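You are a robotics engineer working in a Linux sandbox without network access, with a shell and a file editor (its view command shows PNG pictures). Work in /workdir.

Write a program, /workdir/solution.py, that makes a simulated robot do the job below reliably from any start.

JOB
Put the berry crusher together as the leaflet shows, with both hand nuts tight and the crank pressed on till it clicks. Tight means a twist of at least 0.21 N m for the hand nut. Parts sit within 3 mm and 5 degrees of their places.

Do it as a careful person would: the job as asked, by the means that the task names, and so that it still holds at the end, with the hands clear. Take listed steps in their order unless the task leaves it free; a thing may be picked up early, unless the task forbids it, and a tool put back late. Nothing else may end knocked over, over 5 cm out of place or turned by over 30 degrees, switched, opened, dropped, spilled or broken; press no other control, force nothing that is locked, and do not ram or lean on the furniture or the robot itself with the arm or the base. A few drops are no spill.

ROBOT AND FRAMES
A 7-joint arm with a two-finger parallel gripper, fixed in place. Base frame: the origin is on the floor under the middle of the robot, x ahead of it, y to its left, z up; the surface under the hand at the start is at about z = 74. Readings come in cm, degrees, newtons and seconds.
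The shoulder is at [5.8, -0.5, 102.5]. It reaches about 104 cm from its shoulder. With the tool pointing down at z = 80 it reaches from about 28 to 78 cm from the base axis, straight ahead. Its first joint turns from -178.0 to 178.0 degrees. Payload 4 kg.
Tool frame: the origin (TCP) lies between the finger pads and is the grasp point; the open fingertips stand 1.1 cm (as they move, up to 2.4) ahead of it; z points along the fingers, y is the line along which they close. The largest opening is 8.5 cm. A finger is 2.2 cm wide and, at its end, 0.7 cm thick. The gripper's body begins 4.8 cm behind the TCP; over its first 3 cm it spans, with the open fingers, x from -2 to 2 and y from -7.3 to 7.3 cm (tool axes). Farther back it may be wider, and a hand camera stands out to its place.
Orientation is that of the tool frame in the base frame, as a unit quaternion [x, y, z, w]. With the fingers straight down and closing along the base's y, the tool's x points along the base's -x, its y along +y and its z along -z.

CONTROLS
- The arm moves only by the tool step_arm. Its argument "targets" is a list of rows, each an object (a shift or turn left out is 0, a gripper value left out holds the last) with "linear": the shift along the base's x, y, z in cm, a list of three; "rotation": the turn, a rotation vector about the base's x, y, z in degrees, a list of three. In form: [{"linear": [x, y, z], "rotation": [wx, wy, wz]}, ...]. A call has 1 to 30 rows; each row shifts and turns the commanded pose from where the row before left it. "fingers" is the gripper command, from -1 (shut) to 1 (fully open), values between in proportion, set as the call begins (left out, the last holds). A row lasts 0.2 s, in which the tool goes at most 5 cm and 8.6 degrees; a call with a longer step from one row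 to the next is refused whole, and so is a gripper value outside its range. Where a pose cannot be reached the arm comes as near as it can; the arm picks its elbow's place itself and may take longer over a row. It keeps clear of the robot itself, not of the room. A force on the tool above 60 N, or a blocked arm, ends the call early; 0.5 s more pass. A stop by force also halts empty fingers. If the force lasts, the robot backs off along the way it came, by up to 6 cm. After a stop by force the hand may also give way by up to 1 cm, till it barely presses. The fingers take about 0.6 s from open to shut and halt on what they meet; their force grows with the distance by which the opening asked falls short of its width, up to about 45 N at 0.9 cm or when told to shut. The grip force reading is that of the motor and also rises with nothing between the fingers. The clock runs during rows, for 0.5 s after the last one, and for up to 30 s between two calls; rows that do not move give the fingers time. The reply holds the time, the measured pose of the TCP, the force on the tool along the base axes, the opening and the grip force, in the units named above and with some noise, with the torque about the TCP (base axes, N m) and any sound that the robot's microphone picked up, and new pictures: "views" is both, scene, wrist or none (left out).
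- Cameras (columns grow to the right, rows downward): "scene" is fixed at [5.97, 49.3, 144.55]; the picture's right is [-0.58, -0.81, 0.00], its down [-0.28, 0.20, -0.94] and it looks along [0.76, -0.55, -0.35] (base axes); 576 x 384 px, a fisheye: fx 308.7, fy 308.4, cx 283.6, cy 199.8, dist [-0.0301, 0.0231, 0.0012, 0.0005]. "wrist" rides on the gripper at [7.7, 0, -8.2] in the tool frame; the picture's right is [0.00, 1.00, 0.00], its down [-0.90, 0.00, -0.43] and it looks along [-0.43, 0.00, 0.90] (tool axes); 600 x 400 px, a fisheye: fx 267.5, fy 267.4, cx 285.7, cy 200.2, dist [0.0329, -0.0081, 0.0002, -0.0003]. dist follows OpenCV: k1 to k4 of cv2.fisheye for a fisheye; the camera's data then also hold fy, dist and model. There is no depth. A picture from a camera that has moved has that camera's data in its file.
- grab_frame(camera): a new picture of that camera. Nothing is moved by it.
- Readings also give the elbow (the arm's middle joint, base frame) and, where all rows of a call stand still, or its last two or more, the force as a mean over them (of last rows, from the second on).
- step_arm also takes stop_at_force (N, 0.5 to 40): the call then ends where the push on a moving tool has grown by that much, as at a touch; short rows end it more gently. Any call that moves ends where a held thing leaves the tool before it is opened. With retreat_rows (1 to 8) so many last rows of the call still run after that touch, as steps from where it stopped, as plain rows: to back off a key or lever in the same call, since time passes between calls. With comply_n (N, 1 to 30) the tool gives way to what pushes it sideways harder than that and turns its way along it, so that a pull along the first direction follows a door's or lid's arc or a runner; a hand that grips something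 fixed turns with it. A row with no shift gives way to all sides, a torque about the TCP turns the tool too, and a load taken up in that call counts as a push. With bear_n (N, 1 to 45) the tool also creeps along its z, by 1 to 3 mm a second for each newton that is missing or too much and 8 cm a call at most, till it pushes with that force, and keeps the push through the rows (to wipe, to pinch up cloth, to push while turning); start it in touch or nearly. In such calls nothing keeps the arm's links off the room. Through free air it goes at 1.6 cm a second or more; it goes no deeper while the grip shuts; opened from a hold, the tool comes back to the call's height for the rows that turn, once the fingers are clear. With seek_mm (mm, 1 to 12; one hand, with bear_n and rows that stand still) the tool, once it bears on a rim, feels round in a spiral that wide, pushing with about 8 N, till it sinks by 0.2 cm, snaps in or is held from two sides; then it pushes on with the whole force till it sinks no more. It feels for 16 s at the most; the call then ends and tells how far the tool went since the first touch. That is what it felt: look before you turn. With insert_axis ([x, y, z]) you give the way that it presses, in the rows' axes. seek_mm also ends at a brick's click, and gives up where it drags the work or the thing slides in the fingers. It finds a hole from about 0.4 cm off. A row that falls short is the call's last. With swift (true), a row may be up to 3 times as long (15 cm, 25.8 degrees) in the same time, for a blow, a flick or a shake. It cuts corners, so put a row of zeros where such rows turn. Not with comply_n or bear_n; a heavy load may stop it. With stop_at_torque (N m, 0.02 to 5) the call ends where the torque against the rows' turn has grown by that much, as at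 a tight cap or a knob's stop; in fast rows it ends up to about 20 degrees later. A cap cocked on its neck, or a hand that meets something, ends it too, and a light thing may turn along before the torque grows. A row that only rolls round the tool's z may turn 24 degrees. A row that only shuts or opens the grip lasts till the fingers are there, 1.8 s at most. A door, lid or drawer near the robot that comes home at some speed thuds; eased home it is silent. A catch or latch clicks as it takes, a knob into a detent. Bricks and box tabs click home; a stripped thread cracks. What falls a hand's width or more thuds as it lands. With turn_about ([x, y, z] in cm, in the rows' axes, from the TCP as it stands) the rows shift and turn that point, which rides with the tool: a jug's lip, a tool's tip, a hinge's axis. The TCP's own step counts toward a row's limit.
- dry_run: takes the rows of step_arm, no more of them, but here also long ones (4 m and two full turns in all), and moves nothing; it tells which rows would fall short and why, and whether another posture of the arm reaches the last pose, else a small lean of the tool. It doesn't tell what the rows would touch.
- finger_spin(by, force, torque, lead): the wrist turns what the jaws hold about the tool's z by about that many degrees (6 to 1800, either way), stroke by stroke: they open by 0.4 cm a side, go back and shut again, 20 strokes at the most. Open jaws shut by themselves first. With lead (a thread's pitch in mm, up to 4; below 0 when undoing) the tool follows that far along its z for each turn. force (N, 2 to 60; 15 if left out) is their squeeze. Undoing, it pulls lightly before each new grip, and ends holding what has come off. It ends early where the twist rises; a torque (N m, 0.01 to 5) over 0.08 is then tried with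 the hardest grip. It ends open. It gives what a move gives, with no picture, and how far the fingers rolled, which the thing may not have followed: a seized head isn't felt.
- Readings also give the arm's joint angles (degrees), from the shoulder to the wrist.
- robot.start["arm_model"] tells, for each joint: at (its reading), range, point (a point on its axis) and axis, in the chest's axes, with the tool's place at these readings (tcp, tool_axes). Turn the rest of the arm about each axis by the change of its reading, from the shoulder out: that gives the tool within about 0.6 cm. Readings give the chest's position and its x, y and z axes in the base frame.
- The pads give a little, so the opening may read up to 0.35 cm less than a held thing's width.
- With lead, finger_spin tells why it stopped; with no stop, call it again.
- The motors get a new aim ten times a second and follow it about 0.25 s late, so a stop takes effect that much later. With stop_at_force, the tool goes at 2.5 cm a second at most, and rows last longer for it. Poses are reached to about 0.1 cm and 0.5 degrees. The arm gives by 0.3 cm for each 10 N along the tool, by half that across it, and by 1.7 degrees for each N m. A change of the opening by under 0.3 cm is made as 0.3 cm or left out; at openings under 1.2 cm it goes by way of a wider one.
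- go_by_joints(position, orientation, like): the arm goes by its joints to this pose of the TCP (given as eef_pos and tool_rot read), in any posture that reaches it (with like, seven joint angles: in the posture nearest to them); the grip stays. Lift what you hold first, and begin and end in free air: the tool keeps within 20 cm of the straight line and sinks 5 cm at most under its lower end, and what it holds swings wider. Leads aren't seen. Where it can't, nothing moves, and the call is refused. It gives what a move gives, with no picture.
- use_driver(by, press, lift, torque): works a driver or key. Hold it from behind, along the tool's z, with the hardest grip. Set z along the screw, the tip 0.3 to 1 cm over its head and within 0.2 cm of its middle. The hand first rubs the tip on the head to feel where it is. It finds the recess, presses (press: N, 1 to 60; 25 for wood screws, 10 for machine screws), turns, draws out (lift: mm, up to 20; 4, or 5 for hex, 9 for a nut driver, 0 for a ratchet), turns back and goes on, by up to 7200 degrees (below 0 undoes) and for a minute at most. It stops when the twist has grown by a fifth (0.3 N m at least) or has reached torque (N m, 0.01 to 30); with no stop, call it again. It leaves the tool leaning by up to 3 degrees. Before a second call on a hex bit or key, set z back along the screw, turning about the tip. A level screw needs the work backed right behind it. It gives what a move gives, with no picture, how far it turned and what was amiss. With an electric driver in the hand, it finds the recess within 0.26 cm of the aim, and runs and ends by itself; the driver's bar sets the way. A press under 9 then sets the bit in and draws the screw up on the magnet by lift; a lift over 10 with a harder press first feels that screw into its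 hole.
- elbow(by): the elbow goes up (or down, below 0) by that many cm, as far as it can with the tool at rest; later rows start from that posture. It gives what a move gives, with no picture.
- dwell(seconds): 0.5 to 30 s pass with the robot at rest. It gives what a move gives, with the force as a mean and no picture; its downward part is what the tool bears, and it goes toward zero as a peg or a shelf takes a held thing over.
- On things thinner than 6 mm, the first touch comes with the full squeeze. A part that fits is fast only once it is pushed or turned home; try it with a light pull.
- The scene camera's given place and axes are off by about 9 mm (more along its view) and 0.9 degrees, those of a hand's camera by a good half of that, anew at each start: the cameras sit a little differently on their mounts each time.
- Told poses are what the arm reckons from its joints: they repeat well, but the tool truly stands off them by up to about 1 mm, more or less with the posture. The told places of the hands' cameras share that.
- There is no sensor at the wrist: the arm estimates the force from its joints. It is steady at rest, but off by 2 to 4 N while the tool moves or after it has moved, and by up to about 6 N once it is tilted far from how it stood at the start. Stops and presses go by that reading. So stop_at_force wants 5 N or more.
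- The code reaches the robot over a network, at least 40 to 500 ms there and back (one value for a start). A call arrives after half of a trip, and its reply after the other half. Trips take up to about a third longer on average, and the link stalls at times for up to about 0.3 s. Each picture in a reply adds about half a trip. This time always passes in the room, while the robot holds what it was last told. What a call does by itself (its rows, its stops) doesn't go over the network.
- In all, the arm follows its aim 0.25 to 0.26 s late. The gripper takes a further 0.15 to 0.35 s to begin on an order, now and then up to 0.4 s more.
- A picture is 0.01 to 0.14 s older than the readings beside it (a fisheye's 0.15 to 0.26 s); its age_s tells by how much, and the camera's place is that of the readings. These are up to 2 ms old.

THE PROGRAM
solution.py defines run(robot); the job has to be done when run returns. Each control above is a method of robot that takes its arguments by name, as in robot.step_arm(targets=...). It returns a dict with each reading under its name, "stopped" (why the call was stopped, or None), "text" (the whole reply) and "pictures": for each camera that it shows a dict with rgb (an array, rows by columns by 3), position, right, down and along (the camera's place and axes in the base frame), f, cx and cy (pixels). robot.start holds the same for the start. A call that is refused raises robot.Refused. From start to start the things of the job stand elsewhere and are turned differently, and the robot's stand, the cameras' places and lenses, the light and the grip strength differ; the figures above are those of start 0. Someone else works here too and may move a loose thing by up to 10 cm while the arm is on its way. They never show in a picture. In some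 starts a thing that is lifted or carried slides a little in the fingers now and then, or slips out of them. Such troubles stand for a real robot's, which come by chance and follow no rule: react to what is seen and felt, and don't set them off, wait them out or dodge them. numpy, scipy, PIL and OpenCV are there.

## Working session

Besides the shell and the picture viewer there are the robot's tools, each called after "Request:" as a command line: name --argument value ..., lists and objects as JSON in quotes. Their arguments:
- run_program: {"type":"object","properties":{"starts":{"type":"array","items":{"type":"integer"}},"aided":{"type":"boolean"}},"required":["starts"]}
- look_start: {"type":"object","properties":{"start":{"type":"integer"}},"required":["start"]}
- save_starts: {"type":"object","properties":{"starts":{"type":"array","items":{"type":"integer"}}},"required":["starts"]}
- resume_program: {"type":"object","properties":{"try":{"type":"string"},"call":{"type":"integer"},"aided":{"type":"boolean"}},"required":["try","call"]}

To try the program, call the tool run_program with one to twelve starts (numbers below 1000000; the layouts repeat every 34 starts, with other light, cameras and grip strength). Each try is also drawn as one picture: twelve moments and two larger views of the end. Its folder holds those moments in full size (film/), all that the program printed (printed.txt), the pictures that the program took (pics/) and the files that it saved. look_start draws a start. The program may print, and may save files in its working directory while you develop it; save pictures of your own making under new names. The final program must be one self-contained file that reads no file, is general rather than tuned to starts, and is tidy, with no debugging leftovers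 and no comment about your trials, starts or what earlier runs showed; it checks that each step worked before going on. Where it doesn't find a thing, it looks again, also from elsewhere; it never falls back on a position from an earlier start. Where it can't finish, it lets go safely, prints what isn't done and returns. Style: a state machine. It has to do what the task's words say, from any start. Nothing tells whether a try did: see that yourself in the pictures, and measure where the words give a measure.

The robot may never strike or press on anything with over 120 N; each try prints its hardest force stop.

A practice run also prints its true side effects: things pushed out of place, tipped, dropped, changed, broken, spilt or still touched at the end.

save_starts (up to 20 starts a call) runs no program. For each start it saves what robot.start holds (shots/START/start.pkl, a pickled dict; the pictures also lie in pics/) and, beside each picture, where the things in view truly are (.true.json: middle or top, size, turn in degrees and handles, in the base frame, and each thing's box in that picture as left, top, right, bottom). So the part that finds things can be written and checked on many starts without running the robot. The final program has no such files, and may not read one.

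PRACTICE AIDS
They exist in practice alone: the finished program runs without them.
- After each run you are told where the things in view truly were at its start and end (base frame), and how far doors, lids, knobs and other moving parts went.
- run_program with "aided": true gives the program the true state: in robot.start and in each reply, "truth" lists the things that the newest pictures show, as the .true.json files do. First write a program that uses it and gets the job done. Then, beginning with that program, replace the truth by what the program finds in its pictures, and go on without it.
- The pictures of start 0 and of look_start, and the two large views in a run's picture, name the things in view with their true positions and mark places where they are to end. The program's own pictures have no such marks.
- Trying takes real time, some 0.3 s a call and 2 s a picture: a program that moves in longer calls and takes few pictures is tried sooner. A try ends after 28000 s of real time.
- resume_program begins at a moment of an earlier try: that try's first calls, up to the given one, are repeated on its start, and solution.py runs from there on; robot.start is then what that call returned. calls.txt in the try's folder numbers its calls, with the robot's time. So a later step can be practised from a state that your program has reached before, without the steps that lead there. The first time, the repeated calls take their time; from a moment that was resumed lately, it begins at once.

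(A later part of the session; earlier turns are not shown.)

```bash
cd /workdir; wc -l src/*.py; ls runs | tail -30
```

```text
  204 src/a_geometry.py
  150 src/b_models.py
  336 src/c_vision.py
  196 src/d_arm.py
  265 src/e_scene.py
  219 src/f_plan.py
  443 src/g_task.py
 1813 total
009_start11
009_start2
009_start6
010_start2
011_start2
012_start2
012_start9
013_start9
014_start2
014_start9
015_start9
016_start1
016_start13
016_start23
016_start5
017_start35
017_start47
018_start35
019_start37
019_start38
019_start41
019_start42
019_start44
019_start45
019_start46
019_start50
019_start59
019_start60
019_start61
019_start67
```

```bash
cd /workdir; cat src/a_geometry.py src/b_models.py
```

```text
import collections
import contextlib
import functools
import itertools
import math
import weakref

import cv2
import numpy as np
from scipy.spatial import ConvexHull
from scipy.spatial.transform import Rotation

# Units: cm, degrees, newtons. A pose is a 4 x 4 matrix.
X, Y, Z = np.eye(3)


# ------------------------------------------------------------------ geometry

def wrap(angle, period=360.0):
    return (angle + period / 2) % period - period / 2


def unit(v):
    return v / (np.linalg.norm(v, axis=-1, keepdims=True) + 1e-12)


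def rot(vector):
    return Rotation.from_rotvec(np.asarray(vector, float), degrees=True).as_matrix()


def rotvec(matrix):
    return Rotation.from_matrix(matrix[:3, :3]).as_rotvec(degrees=True)


def pose(position=(0, 0, 0), turn=0.0):
    """A pose from a position and either a rotation matrix or a yaw."""
    T = np.eye(4)
    T[:3, :3] = turn if np.ndim(turn) == 2 else rot(Z * turn)
    T[:3, 3] = position
    return T


def inv(T):
    return pose(-T[:3, :3].T @ T[:3, 3], T[:3, :3].T)


def apply(T, points):
    return np.asarray(points, float) @ T[:3, :3].T + T[:3, 3]


def bearing_of(v):
    return math.degrees(math.atan2(v[1], v[0]))


def yaw_of(T):
    return bearing_of(T[:3, 0])


def tilt_of(T):
    return math.degrees(math.acos(min(1.0, max(-1.0, T[2, 2]))))


def nudged(T, d):
    """T shifted by d[:3] and turned by d[3:] about its own origin, in the outer axes."""
    return pose(T[:3, 3] + d[:3], rot(d[3:]) @ T[:3, :3])


def backed(T, way, distance):
    return pose(T[:3, 3] - way * distance, T[:3, :3])


def best_of(options):
    """The best of some (merit, pose) pairs."""
    return max(options, key=lambda option: option[0])


def between(A, B):
    """The nudge that takes A to B."""
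    return np.r_[B[:3, 3] - A[:3, 3], rotvec(B[:3, :3] @ A[:3, :3].T)]


def apart(A, B):
    """Distance and angle between two poses."""
    return np.linalg.norm(between(A, B).reshape(2, 3), axis=1)


# -------------------------------------------------------------- solid models

def box(x0, x1, y0, y1, z0, z1):
    return np.array(list(itertools.product((x0, x1), (y0, y1), (z0, z1))), float)


def prism(outline, axis, low, high):
    return np.array([np.insert(np.array(p, float), axis, h) for h in (low, high) for p in outline])


def lathe(profile, axis=2, at=(0, 0), sides=24):
    """A convex solid of revolution from (radius, height) pairs."""
    angles = np.arange(sides) * 2 * math.pi / sides
    return np.array([np.insert([at[0] + r * math.cos(a), at[1] + r * math.sin(a)], axis, h)
                     for r, h in profile for a in angles])


def mirrored(points, sx=1, sy=1):
    return points * np.array([sx, sy, 1.0])


class Model:
    """A union of coloured convex solids, with sample points on its edges and faces."""

    def __init__(self, solids, holes=(), step=0.25, least=1):
        self.solids = solids
        self.vertices = np.vstack([v for _, v in solids])
        self.centre = (self.vertices.min(0) + self.vertices.max(0)) / 2
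        self.radius = np.linalg.norm(self.vertices - self.centre, axis=1).max()
        self.planes, edges, faces, first = [], [], [], 0
        for colour, v in solids:
            hull = ConvexHull(v)
            equations = hull.equations
            _, keep = np.unique(equations.round(4) + 0.0, axis=0, return_index=True)
            self.planes.append(equations[keep])
            for f, corners in enumerate(hull.simplices):
                faces += self._face_samples(v[corners], equations[f, :3], colour, 1.6 * step)
                for k, g in enumerate(hull.neighbors[f]):
                    if g > f and equations[f, :3] @ equations[g, :3] < 0.9999:
                        i, j = np.delete(corners, k)
                        count = max(least, round(np.linalg.norm(v[i] - v[j]) / step))
                        edges += [(first + i, first + j, (n + 0.5) / count, *equations[f, :3], *equations[g, :3])
                                  for n in range(count)]
            first += len(v)
        self.first_plane = np.cumsum([0] + [len(p) for p in self.planes[:-1]])
        self.planes = np.vstack(self.planes)
        self._keep_outer_edges(np.array(edges))
        for centre, normal, radius in holes:
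            self._add_hole(np.array(centre, float), np.array(normal, float), radius)
        points, normals = np.array([f[0] for f in faces]), np.array([f[1] for f in faces])
        outer = ~self.contains(points + 0.02 * normals)
        self.face_points, self.face_normals = points[outer], normals[outer]
        self.face_colours = np.array([f[2] for f in faces])[outer]

    @staticmethod
    def _face_samples(triangle, normal, colour, step):
        a, b, c = triangle
        rng = np.random.default_rng(int(abs(triangle.sum() + normal @ [1, 2, 3]) * 1e4))
        count = int(np.linalg.norm(np.cross(b - a, c - a)) / 2 / step ** 2 + rng.random())
        return [(w @ triangle, normal, colour) for w in rng.dirichlet([1, 1, 1], count)]

    def _keep_outer_edges(self, edges):
        a, b = self.vertices[edges[:, 0].astype(int)], self.vertices[edges[:, 1].astype(int)]
        points, n1, n2 = a + (b - a) * edges[:, 2:3], edges[:, 3:6], edges[:, 6:9]
        keep = ~(self.contains(points + 0.03 * n1 - 0.005 * n2) | self.contains(points + 0.03 * n2 - 0.005 * n1))
        self.edge_ends = edges[keep, :3]
        self.points, self.tangents = points[keep], unit(b - a)[keep]
        self.n1, self.n2 = n1[keep], n2[keep]
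        self.sharp = np.sum(self.n1 * self.n2, axis=1) < 0.6

    def _add_hole(self, centre, normal, radius, count=16):
        u = unit(np.cross(normal, [0.3, 0.5, 0.8]))
        angles = np.arange(count)[:, None] * 2 * math.pi / count
        radial = np.cos(angles) * u + np.sin(angles) * np.cross(normal, u)
        self.points = np.vstack([self.points, centre + radius * radial])
        self.tangents = np.vstack([self.tangents, np.cross(normal, radial)])
        self.n1 = np.vstack([self.n1, np.tile(normal, (count, 1))])
        self.n2 = np.vstack([self.n2, np.tile(-normal * 1e-3, (count, 1))])
        self.sharp = np.r_[self.sharp, np.ones(count, bool)]

    def depth(self, points):
        """Roughly the signed distance to the model, below zero inside."""
        side = points @ self.planes[:, :3].T + self.planes[:, 3]
        return np.maximum.reduceat(side, self.first_plane, axis=1).min(axis=1)

    def contains(self, points):
        return self.depth(points) < 0

    def hides(self, points, eye, grow=-0.004):
        """Which of the lines from the points to the eye pass through the model."""
        line = eye - points
        share = np.clip(np.sum((self.centre - points) * line, axis=1) / np.sum(line * line, axis=1), 0, 1)
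        hidden = np.linalg.norm(points + share[:, None] * line - self.centre, axis=1) < self.radius + abs(grow)
        if hidden.any():
            start = (points[hidden] @ self.planes[:, :3].T + self.planes[:, 3] - grow).astype(np.float32)
            slope = (self.planes[:, :3] @ eye + self.planes[:, 3] - grow).astype(np.float32) - start
            slope[np.abs(slope) < 1e-9] = 1e-9
            t = -start / slope
            enter = np.maximum.reduceat(np.where(slope < 0, t, 0), self.first_plane, axis=1)
            leave = np.minimum.reduceat(np.where(slope > 0, t, 1), self.first_plane, axis=1)
            hidden[hidden] = (np.maximum(enter, 0) < np.minimum(leave, 1)).any(axis=1)
        return hidden

    def edges_seen_from(self, eye):
        """Indices of the visible edge samples, and which of them lie on an outline."""
        towards = unit(eye - self.points)
        f1, f2 = np.sum(towards * self.n1, axis=1), np.sum(towards * self.n2, axis=1)
        outline = f1 * f2 < 0
        crease = self.sharp & (np.minimum(f1, f2) > 0.08)
        index = np.flatnonzero((outline | crease) & (np.abs(np.sum(towards * self.tangents, axis=1)) < 0.96))
        index = index[~self.hides(self.points[index], eye)]
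        return index, outline[index]

    def faces_seen_from(self, eye):
        index = np.flatnonzero(np.sum(unit(eye - self.face_points) * self.face_normals, axis=1) > 0.1)
        return index[~self.hides(self.face_points[index], eye)]


# ---------------------------------------------------------- the kit's shapes
# The frame's axes: x from the chute's low end to the back, y to the left, z up from the table.
# A loose part's origin is the middle of its foot; a roller's and the crank's lie on their axis.

WALL_Y, WALL_TOP = 5.3, 11.2
NOTCH_X, NOTCH_FLOOR = 2.35, 7.82
GROOVE_X, GROOVE_FLOOR = 5.5, 5.65
SHAFT_Z, STUD_TOP = 9.65, 13.4
SIGNS = (1, -1)
CORNERS = tuple(itertools.product(SIGNS, SIGNS))


def frame_model():
    solids = [('green', box(-8.47, 8.47, -8.55, 8.55, 0, 0.82)),
              ('steel', prism([(-10, 2.05), (6.02, 5.0), (6.02, 4.8), (-10, 1.85)], 1, -4.6, 4.6))]
    for sy in SIGNS:
        solids += [('green', mirrored(b, 1, sy)) for b in (
            box(-7.98, 7.98, 4.6, 6, 0.82, 5.72), box(-5.23, 5.23, 4.6, 6, 5.72, NOTCH_FLOOR),
            box(-1.05, 1.05, 4.6, 6, NOTCH_FLOOR, WALL_TOP))]
        solids.append(('steel', lathe([(0.4, WALL_TOP), (0.4, 13.25), (0.3, STUD_TOP)], 2, (0, sy * WALL_Y), 12)))
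    for sx, sy in CORNERS:
        solids += [('green', mirrored(b, sx, sy)) for b in (
            box(3.65, 5.23, 4.6, 6, NOTCH_FLOOR, WALL_TOP), box(5.23, 5.77, 5.23, 6, 5.72, WALL_TOP),
            box(5.77, 7.98, 4.6, 6, 5.72, WALL_TOP))]
        solids.append(('steel', lathe([(0.4, WALL_TOP), (0.4, 12.27), (0.2, 12.7)], 2, (sx * 6.9, sy * WALL_Y), 12)))
        solids.append(('steel', lathe([(0.58, 0.82), (0.58, 1.3)], 2, (sx * 6.8, sy * 7.39), 6)))
    return Model(solids, step=0.4)


def bearing_model():
    solids = [('brass', prism([(-1.16, 0), (1.16, 0), (1.26, 0.16), (1.26, 1.15), (-1.26, 1.15), (-1.26, 0.16)],
                              0, -0.71, 0.71))]
    cheek = prism([(0.66, 1.15), (1.26, 1.15), (1.26, 3.42), (0.84, 3.42), (0.66, 2.93)], 0, -0.75, 0.75)
    flange = prism([(0.88, 0), (1, 0), (1, 3.42), (0.75, 3.42), (0.75, 0.45)], 1, 0.84, 1.58)
    solids += [('brass', mirrored(cheek, 1, sy)) for sy in SIGNS]
    return Model(solids + [('brass', mirrored(flange, sx, sy)) for sx, sy in CORNERS], step=0.17)


def board_model():
    return Model([('white', box(-0.225, 0.225, -5.17, 5.17, 0, 5.55))], step=0.3, least=16)


def roller_model(colour, long_end):
    shaft = [(0.5, -long_end), (0.6, 0.15 - long_end), (0.6, 8.0), (0.5, 8.15)]
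    return Model([(colour, lathe([(2.19, -4.16), (2.19, 4.16)], 1)), ('steel', lathe(shaft, 1))], step=0.35)


def keeper_model():
    feet = [('steel', mirrored(box(-0.48, 0.48, 1.8, 2.95, 0, 0.97), 1, sy)) for sy in SIGNS]
    return Model([('steel', box(-0.9, 0.9, -4.59, 4.59, 0.97, 1.9))] + feet, [((0, 0, 1.9), Z, 0.46)], step=0.25)


def nut_model():
    lobe = np.vstack([lathe([(0.42, 1.38), (0.42, 2.6)], 2, (0.955, 0), 16),
                      prism([(0, 0), (0.863, 0.627), (0.863, -0.627)], 2, 1.38, 2.6)])
    lobes = [('black', lobe @ rot(Z * 72 * k)) for k in range(5)]
    return Model([('brass', lathe([(0.85, 0), (0.85, 1.38)]))] + lobes, step=0.17)


def hopper_model():
    solids = []
    for s in SIGNS:
        solids += [('red', v) for v in (
            mirrored(prism([(-5.3, 0.7), (5.3, 0.7), (8.5, 7.2), (-8.5, 7.2)], 1, 3.5, 3.8), 1, s),
            mirrored(prism([(5, 0.7), (5.3, 0.7), (8.5, 7.2), (8.2, 7.2)], 1, -3.5, 3.5), s, 1),
            mirrored(box(5.05, 7.97, -6.38, 6.38, 0, 0.7), s, 1))]
    return Model(solids, [((sx * 6.9, sy * WALL_Y, 0.7), Z, 0.47) for sx, sy in CORNERS], step=0.45)


def crank_model():
    """The bore opens toward +y, the arm hangs down and the handle points toward -y."""
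    handle = [(0.7, -1.4), (1.0, -3.75), (0.97, -4.9), (0.58, -5.4)]
    return Model([('red', lathe([(1.3, -1.4), (1.3, 1.4)], 1)), ('red', box(-0.735, 0.735, -1.4, -0.65, -6.5, 0)),
                  ('wood', lathe(handle, 1, (0, -5.7)))], [((0, 1.4, 0), Y, 0.78)], step=0.22)


def cradle_model():
    solids = [('wood', box(-6.17, 6.17, -6.15, 6.15, 0, 0.6))]
    for sy in SIGNS:
        solids += [('wood', mirrored(b, 1, sy)) for b in (
            box(-6.17, 6.17, 4.8, 6, 0.6, 2.6), box(-3.07, 3.07, 4.8, 6, 2.6, 3.6),
            box(4.53, 6.17, 4.8, 6, 2.6, 3.6), box(-6.17, -4.53, 4.8, 6, 2.6, 3.6))]
    return Model(solids, step=0.5)


def rest_model():
    return Model([('wood', b) for b in (
        box(-3, 3, -3.4, 2.55, 0, 0.8), box(-2.38, 2.38, -0.47, 1.35, 0.8, 7),
        box(1.39, 2.38, -0.47, 1.35, 7, 7.8), box(-2.38, -1.39, -0.47, 1.35, 7, 7.8))], step=0.35)


def stand_model():
    return Model([('wood', box(-3.7, 3.7, -4.47, 4.47, 0, 2.4))], step=0.4)


def leaflet_model():
    sheet = prism([(0, 0), (14.5, 26.3), (14.8, 26.1), (0.3, 0)], 1, -21, 21)
    return Model([('white', sheet)], step=1.2)


def group_model(*members):
    """One model from several (model, pose) pairs."""
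    return Model([(colour, apply(T, v)) for model, T in members for colour, v in model.solids], step=0.4)


# --------------------------------------------------------------- the gripper

FULL_OPENING = 8.5


def fingertip(width):
    """How far the fingertips stand ahead of the tool's origin; they swing on an arc."""
    return math.sqrt(5.75 ** 2 - (width / 2 - 0.55) ** 2) - 3.27


def pad_solids(width):
    tip = fingertip(width)
    outline = [(s * x, tip - back) for s in SIGNS for x, back in ((1.1, 3.85), (1.1, 0.48), (0.6, 0))]
    return [('black', mirrored(prism(outline, 1, width / 2, width / 2 + 0.67), 1, s)) for s in SIGNS]


@functools.lru_cache(maxsize=None)
def pads_model(width):
    return Model(pad_solids(width), step=0.15)


@functools.lru_cache(maxsize=None)
def linkage_model(width):
    """The hand without its pads, and without the camera."""
    half, tip, shut = width / 2, fingertip(width), 1 - width / FULL_OPENING
    knuckle = (6.9 - 0.7 * shut, -8.7 + 2.4 * shut)
    back = prism([(half + 0.67, tip - 0.5), (half + 1.35, tip - 1.1), (half + 1.9, tip - 4), (half + 0.67, tip - 4)],
                 0, -0.8, 0.8)
    links = prism([(half + 0.1, tip - 3.9), (half + 1.6, tip - 3.6), (half + 3.2, tip - 4.9), knuckle, (4.3, -10),
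                   (0.7, -8)], 0, -2, 2)
    solids = [('black', mirrored(v, 1, s)) for v in (back, links) for s in SIGNS]
    return Model(solids + [('black', box(-2, 2, -3, 3, -10, -6.2))], step=0.8)


@functools.lru_cache(maxsize=None)
def hand_points(width):
    """Points on the skin of the whole hand, in the tool frame."""
    housing = Model([('black', v) for v in (
        lathe([(4.2, -9), (4.6, -14), (4.6, -30)], 2, sides=12), box(-6.2, -3, -2.5, 2.5, -13.5, -7.8),
        box(3, 9.2, -4.6, 4.6, -18, -12), prism([(6.4, -8.6), (9.6, -7.2), (11, -10), (8, -12), (3, -12)], 1, -3, 3))],
        step=1.3)
    pads = Model(pad_solids(width), step=0.45)
    return np.vstack([p for m in (housing, linkage_model(width), pads) for p in (m.points, m.face_points, m.vertices)])
```

```bash
cd /workdir; cat src/c_vision.py
```

```text
# -------------------------------------------------------------------- vision

def soft(value, low, high):
    """0 at low, 1 at high, linear in between."""
    return np.clip((value - low) / (high - low), 0, 1)


def smeared(image, size):
    return cv2.blur(cv2.blur(image, (size, size)), (size, size))


def sample(image, uv):
    count = uv[..., 0].size
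    flat = np.resize(uv.astype(np.float32), (count // 1000 + 1, min(count, 1000), 2))
    got = cv2.remap(image, flat, None, cv2.INTER_LINEAR, borderMode=cv2.BORDER_REPLICATE)
    return got.reshape(-1, *image.shape[2:])[:count].reshape(uv.shape[:-1] + image.shape[2:])


def told_camera(picture):
    axes = np.array([picture['right'], picture['down'], picture['along']], float).T
    return pose(picture['position'], Rotation.from_matrix(axes).as_matrix())


class Rig:
    """What is known of the hand's camera and of the table under it."""

    def __init__(self, picture, tool):
        self.told = inv(tool) @ told_camera(picture)
        self.camera = self.told.copy()
        self.table_z = 74.0
        self.table_colour = None


class View:
    """One picture of the hand's camera."""
    BINS = 8

    def __init__(self, rig, picture, width):
        self.rig, self.width = rig, round(min(max(width, 0.0), FULL_OPENING), 1)
        self.tool = told_camera(picture) @ inv(rig.told)
        self.focal = np.array([picture['f'], picture.get('fy', picture['f'])])
        self.middle = np.array([picture['cx'], picture['cy']])
        self.distortion = [float(k) for k in picture.get('dist', np.zeros(4))]
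        self.rgb = np.asarray(picture['rgb'])
        self.size = np.array(self.rgb.shape[1::-1])

    @property
    def camera(self):
        return self.tool @ self.rig.camera

    def _stretch(self, angle):
        k, a2 = self.distortion, angle * angle
        return 1 + a2 * (k[0] + a2 * (k[1] + a2 * (k[2] + a2 * k[3])))

    def pixels(self, x, y, z):
        """Column and row of points given in the camera's axes."""
        radius = np.sqrt(x * x + y * y) + 1e-9
        angle = np.minimum(np.arctan2(radius, z), 1.7)
        scale = angle * self._stretch(angle) / radius
        return [c + f * w * scale for c, f, w in zip(self.middle.tolist(), self.focal.tolist(), (x, y))]

    def project(self, points):
        return np.stack(self.pixels(*np.moveaxis(apply(inv(self.camera), points), -1, 0)), axis=-1)

    def on_level(self, uv, z):
        """Where the rays through these pixels meet a level plane."""
        p = (np.asarray(uv, float) - self.middle) / self.focal
        bent = np.linalg.norm(p, axis=-1, keepdims=True) + 1e-9
        angle = bent
        for _ in range(5):
            angle = bent / self._stretch(angle)
        ray = np.concatenate([p * np.sin(angle) / bent, np.cos(angle)], axis=-1) @ self.camera[:3, :3].T
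        eye = self.camera[:3, 3]
        return eye + ray * (z - eye[2]) / np.minimum(ray[..., 2:], -1e-3)

    def shows(self, points, others=(), hand_margin=0.06):
        """Which points are in the picture and hidden neither by the hand nor by the other things."""
        uv = self.project(points)
        seen = ((uv > 5) & (uv < self.size - 6)).all(axis=1)
        seen &= np.linalg.norm((uv - self.middle) / self.focal, axis=1) < 1.07
        blockers = [(model, T, -0.03) for model, T in others]
        if hand_margin is not None:
            blockers += [(pads_model(self.width), self.tool, hand_margin),
                         (linkage_model(self.width), self.tool, hand_margin + 0.1)]
        for model, T, grow in blockers:
            if seen.any():
                back = inv(T)
                seen[seen] = ~model.hides(apply(back, points[seen]), apply(back, self.camera[:3, 3]), grow)
        return seen

    def table(self):
        """The colour of the bare table in this picture."""
        pixels = self.rgb[:self.size[1] * 2 // 3:4, ::4].reshape(-1, 3).astype(np.float32) + 1
        tint = np.log(pixels[:, [0, 2]] / pixels[:, 1:2])
        bright = pixels[:, 1] > 0.6 * np.percentile(pixels[:, 1], 90)
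        if self.rig.table_colour is None:
            like = bright & (tint[:, 0] - tint[:, 1] > 0.15) & (np.abs(tint[:, 0] - 0.08) < 0.2)
        else:
            known = np.log(self.rig.table_colour[[0, 2]] / self.rig.table_colour[1])
            like = bright & (np.linalg.norm(tint - known, axis=1) < 0.08)
        if like.sum() < 300:
            return np.median(pixels[bright], axis=0) if self.rig.table_colour is None else self.rig.table_colour
        return np.median(pixels[like], axis=0)

    def image(self):
        """Brightness and two stressed colour differences, on a scale where the table is 1."""
        rgb = cv2.GaussianBlur(self.rgb.astype(np.float32), (0, 0), 0.6) / self.table.astype(np.float32)
        mix = np.array([[0.3, 0.5, 0.2], [1.0, -1.0, 0.0], [0.6, 0.6, -1.2]], np.float32)
        return cv2.transform(rgb, mix)

    def colours(self):
        """For each colour of the kit, how much each pixel looks like it."""
        rgb = cv2.GaussianBlur(self.rgb.astype(np.float32), (0, 0), 0.9) / self.table.astype(np.float32) + 0.03
        red, blue = np.log(rgb[..., 0] / rgb[..., 1]), np.log(rgb[..., 2] / rgb[..., 1])
        light = rgb[..., 1]
        bare = ((np.abs(red) < 0.06) & (np.abs(blue + 0.03) < 0.07) & (light > 0.5)).astype(np.float32)
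        red, blue = (tint - smeared(tint * bare, 61) / (smeared(bare, 61) + 0.05) for tint in (red, blue))
        plain = soft(np.abs(red + 0.02), 0.2, 0.12)
        grey = soft(blue, 0.025, 0.075) * plain
        return {'green': soft(red, -0.13, -0.28),
                'red': soft(red, 0.25, 0.45) * soft(blue, -0.4, -0.25),
                'brass': soft(blue, -0.35, -0.6) * soft(red, 0.6, 0.45),
                'wood': soft(red - blue, 0.08, 0.2) * soft(blue, -0.6, -0.42) * soft(red, 0.4, 0.3),
                'black': plain * np.maximum(soft(light, 0.6, 0.42) * soft(blue, -0.08, 0.02),
                                            soft(light, 0.95, 0.65) * soft(blue, 0.05, 0.1)),
                'steel': grey * soft(light, 0.3, 0.5),
                'white': grey * soft(light, 0.45, 0.65),
                'table': soft(np.hypot(red, blue), 0.075, 0.035) * soft(light, 0.4, 0.55)}

    def edge_maps(self):
        """For each direction, how clearly an edge with that normal runs near each pixel."""
        image = cv2.GaussianBlur(self.image, (0, 0), 0.7)
        gx, gy = cv2.Sobel(image, cv2.CV_32F, 1, 0) / 8, cv2.Sobel(image, cv2.CV_32F, 0, 1) / 8
        c, s = np.sum(gx * gx - gy * gy, axis=2), 2 * np.sum(gx * gy, axis=2)
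        strength = np.sqrt(np.hypot(c, s))
        clear = soft(strength, 0.01, 0.045)
        maps = []
        for k in range(self.BINS):
            double = 2 * math.pi * k / self.BINS
            agree = (c * math.cos(double) + s * math.sin(double)) / (strength ** 2 + 1e-9)
            maps.append(cv2.GaussianBlur(clear * soft(agree, 0.3, 0.85), (0, 0), 1.0))
        return np.array(maps)


class Outline:
    """The edges and faces of a model that one view should show."""

    def __init__(self, view, model, T, others=(), hand_margin=0.06):
        self.view, self.model, self.T, self.context = view, model, T, (others, hand_margin)
        self.eye = apply(inv(T), view.camera[:3, 3])
        index, outer = model.edges_seen_from(self.eye)
        seen = view.shows(apply(T, model.points[index]), others, hand_margin)
        self.share = seen.mean() if len(seen) else 0.0
        index, self.outer = index[seen], outer[seen]
        self.local = model.points[index]
        self.points = apply(T, self.local)
        self.uv = view.project(self.points)
        along = unit(view.project(apply(T, self.local + 0.01 * model.tangents[index])) - self.uv)
        self.normals = along[:, ::-1] * [1, -1]
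        self.weights = np.where(self.outer, 1.0, 0.3)

    def faces(self):
        index = self.model.faces_seen_from(self.eye)
        index = index[::len(index) // 100 + 1]
        index = index[self.view.shows(apply(self.T, self.model.face_points[index]), *self.context)]
        return self.model.face_points[index], self.model.face_colours[index]

    def _pixels(self, local, shifts):
        back = inv(self.view.camera)
        points, shifts = apply(back @ self.T, local).astype(np.float32), (shifts @ back[:3, :3].T).astype(np.float32)
        u, v = self.view.pixels(*(points.T[:, None] + shifts.T[:, :, None]))
        return (np.clip(w + 0.5, 0, size - 1).astype(np.int32) for w, size in zip((u, v), self.view.size.tolist()))

    def edge_scores(self, shifts):
        """How well the edges match at each of these small shifts, from 0 to 1."""
        some = slice(None, None, len(self.local) // 160 + 1)
        u, v = self._pixels(self.local[some], shifts)
        direction = np.arctan2(self.normals[some, 1], self.normals[some, 0]) / math.pi
        found = self.view.edge_maps[np.rint(direction * View.BINS).astype(int) % View.BINS, v, u]
        return found @ self.weights[some] / self.weights[some].sum()

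    def colour_scores(self, shifts):
        local, colours = self.faces
        if not len(local):
            return np.zeros(len(shifts))
        u, v = self._pixels(local, shifts)
        return sum(self.view.colours[c][v[:, colours == c], u[:, colours == c]].sum(axis=1)
                   for c in set(colours)) / len(local)

    def offsets(self, reach):
        """Pixels from each sample to the nearest clear edge along its normal, and that edge's weight."""
        steps = np.arange(-reach - 1, reach + 1.01, 0.5)
        line = self.uv[:, None] + steps[:, None] * self.normals[:, None]
        side = self.normals[:, None, ::-1] * [1, -1]
        profile = sum(sample(self.view.image, line + k * side) for k in (-1, 0, 1)) / 3
        slope = np.linalg.norm(profile[:, 2:] - profile[:, :-2], axis=2)
        peaks = (slope[:, 1:-1] >= slope[:, :-2]) & (slope[:, 1:-1] > slope[:, 2:])
        appeal = peaks * np.sqrt(slope[:, 1:-1]) * np.exp(-(steps[2:-2] / reach) ** 2)
        row, best = np.arange(len(slope)), appeal.argmax(axis=1) + 1
        before, top, after = slope[row, best - 1], slope[row, best], slope[row, best + 1]
        offset = steps[1:-1][best] + np.clip(0.25 * (before - after) / np.minimum(before - 2 * top + after, -1e-6),
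                                             -0.25, 0.25)
        return offset, soft(top, 0.012, 0.05) * peaks.any(axis=1) * self.weights

    def slopes(self, origin, axes):
        """Pixels along the normals for each cm and degree that the thing moves about origin, in those axes."""
        push = np.stack([np.sum((self.view.project(self.points + 0.01 * a) - self.uv) * self.normals, axis=1)
                         for a in np.eye(3)], axis=1) / 0.01
        return np.hstack([push @ axes, np.radians(np.cross(self.points - origin, push)) @ axes])


def robust_step(slopes, offsets, weights, prior, drift, reach):
    """A least-squares step that discounts stray edges; prior holds each unknown's spread about -drift."""
    stiffness, step = 1 / np.square(prior), np.zeros(len(prior))
    for scale in np.geomspace(reach, max(0.45, reach / 4), 6):
        w = weights / (1 + ((offsets - slopes @ step) / scale) ** 2) ** 2
        step = np.linalg.solve(slopes.T @ (slopes * w[:, None]) + np.diag(stiffness),
                               slopes.T @ (w * offsets) - stiffness * drift)
    return step


ON_TABLE = (1.0, 1.0, 0.001, 0.001, 0.001, 20.0)


def refine(views, model, T, spread, others=(), reaches=(4, 3, 2, 2), axes=np.eye(3), hand_margin=0.06):
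    """Fit a model's pose to the edges in the views; spread is how far it may shift and turn in those axes."""
    drift = np.zeros(6)
    for reach in reaches:
        outlines = [o for o in (Outline(v, model, T, others, hand_margin) for v in views) if len(o.uv) > 5]
        if not outlines:
            break
        offsets, weights = np.concatenate([o.offsets(reach) for o in outlines], axis=1)
        slopes = np.vstack([o.slopes(T[:3, 3], axes) for o in outlines])
        step = robust_step(slopes, offsets, weights, np.array(spread, float), drift, reach)
        drift += step
        T = nudged(T, np.r_[axes @ step[:3], axes @ step[3:]])
    return T


def agreement(views, model, T, others=(), hand_margin=0.06):
    """The shares of a model's outline and of its colours that the views bear out, and how much of it they show."""
    outlines = [o for o in (Outline(v, model, T, others, hand_margin) for v in views) if o.outer.sum() > 8]
    if not outlines:
        return 0.0, 0.0, 0.0
    hits = []
    for o in outlines:
        offset, weight = o.offsets(2.5)
        hits.append(((np.abs(offset) < 1.0) * np.minimum(1, 2 * weight))[o.outer])
    counts = [len(h) for h in hits]
    colour = np.average([o.colour_scores(np.zeros((1, 3)))[0] for o in outlines], weights=counts)
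    return np.concatenate(hits).mean(), colour, max(o.share for o in outlines)


def quality(views, model, T, others=()):
    """How well the views bear out a model at a pose, from 0 to 1."""
    edges, colour, share = agreement(views, model, T, others)
    return (0.65 * edges + 0.35 * colour) * min(1.0, share / 0.6)


def search(views, model, starts, shifts, others=(), hand_margin=0.06):
    """Try each start pose at each shift. Gives (score, pose) for each start's best shift, the best first."""
    results = []
    for T in starts:
        total, weight = np.zeros(len(shifts)), 0.15
        for o in (Outline(v, model, T, others, hand_margin) for v in views):
            if len(o.uv) > 10:
                total += o.share * (o.edge_scores(shifts) + 0.7 * o.colour_scores(shifts))
                weight += o.share
        results.append((total.max() / weight, pose(T[:3, 3] + shifts[total.argmax()], T[:3, :3])))
    return sorted(results, key=lambda r: -r[0])


def level_grid(reach, step):
    ticks = np.arange(-reach, reach + step / 2, step)
    return np.array([(x, y, 0) for x in ticks for y in ticks])


def find_pads(views):
    """Shift the camera on its mount until the finger pads are where the pictures show them."""
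    rig, ticks = views[0].rig, np.arange(-2.1, 2.11, 0.15)
    shifts = np.array(list(itertools.product(ticks, repeat=3)))
    total = 0
    for view in views:
        o = Outline(view, pads_model(view.width), view.tool, [(linkage_model(view.width), view.tool)], None)
        turned = shifts @ view.tool[:3, :3].T
        total = total + o.edge_scores(turned) + 0.5 * o.colour_scores(turned)
    rig.camera[:3, 3] -= shifts[np.argmax(total)]


def calibrate(views, frame_model_, frame, reaches=(7, 5, 4, 3, 2, 2, 2)):
    """Fit the camera's mount and the frame's pose together, to the edges of the frame and the pads."""
    rig = views[0].rig
    prior = np.r_[np.full(3, 1.0), np.full(3, 2.0), 2, 2, 1, 0.02, 0.02, 10, np.full(3 * len(views), 0.012)]
    drift = np.zeros(len(prior))
    for reach in reaches:
        blocks, measured = [], []
        for i, view in enumerate(views):
            tool = view.tool
            for o in (Outline(view, frame_model_, nudged(frame, np.r_[drift[12 + 3 * i:15 + 3 * i], 0, 0, 0])),
                      Outline(view, pads_model(view.width), tool, [(linkage_model(view.width), tool)], None)):
                if len(o.uv) < 10:
                    continue
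                block = np.zeros((len(o.uv), len(prior)))
                block[:, :6] = -o.slopes(view.camera[:3, 3], tool[:3, :3])
                offsets, weights = o.offsets(reach)
                if o.model is frame_model_:
                    block[:, 6:12] = o.slopes(frame[:3, 3], np.eye(3))
                    block[:, 12 + 3 * i:15 + 3 * i] = block[:, 6:9]
                else:
                    weights = weights * o.outer
                blocks.append(block)
                measured.append((offsets, weights))
        step = robust_step(np.vstack(blocks), *np.concatenate(measured, axis=1), prior, drift, reach)
        drift += step
        rig.camera, frame = nudged(rig.camera, step[:6]), nudged(frame, step[6:12])
    return frame


def colour_patches(view, colour, z, least_area):
    """Patches of a colour, as seen on a level plane: (middle, area in cm2), the largest first."""
    mask = (view.colours[colour] > 0.5).astype(np.uint8)
    count, labels, stats, middles = cv2.connectedComponentsWithStats(mask)
    found = []
    for k in np.flatnonzero(stats[1:, cv2.CC_STAT_AREA] >= 10) + 1:
        middle, right, below = view.on_level(middles[k] + [[0, 0], [1, 0], [0, 1]], z)
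        area = stats[k, cv2.CC_STAT_AREA] * np.linalg.norm(np.cross(right - middle, below - middle))
        if area >= least_area and np.linalg.norm(middle - view.camera[:3, 3]) < 110:
            found.append((middle, area))
    return sorted(found, key=lambda f: -f[1])
```

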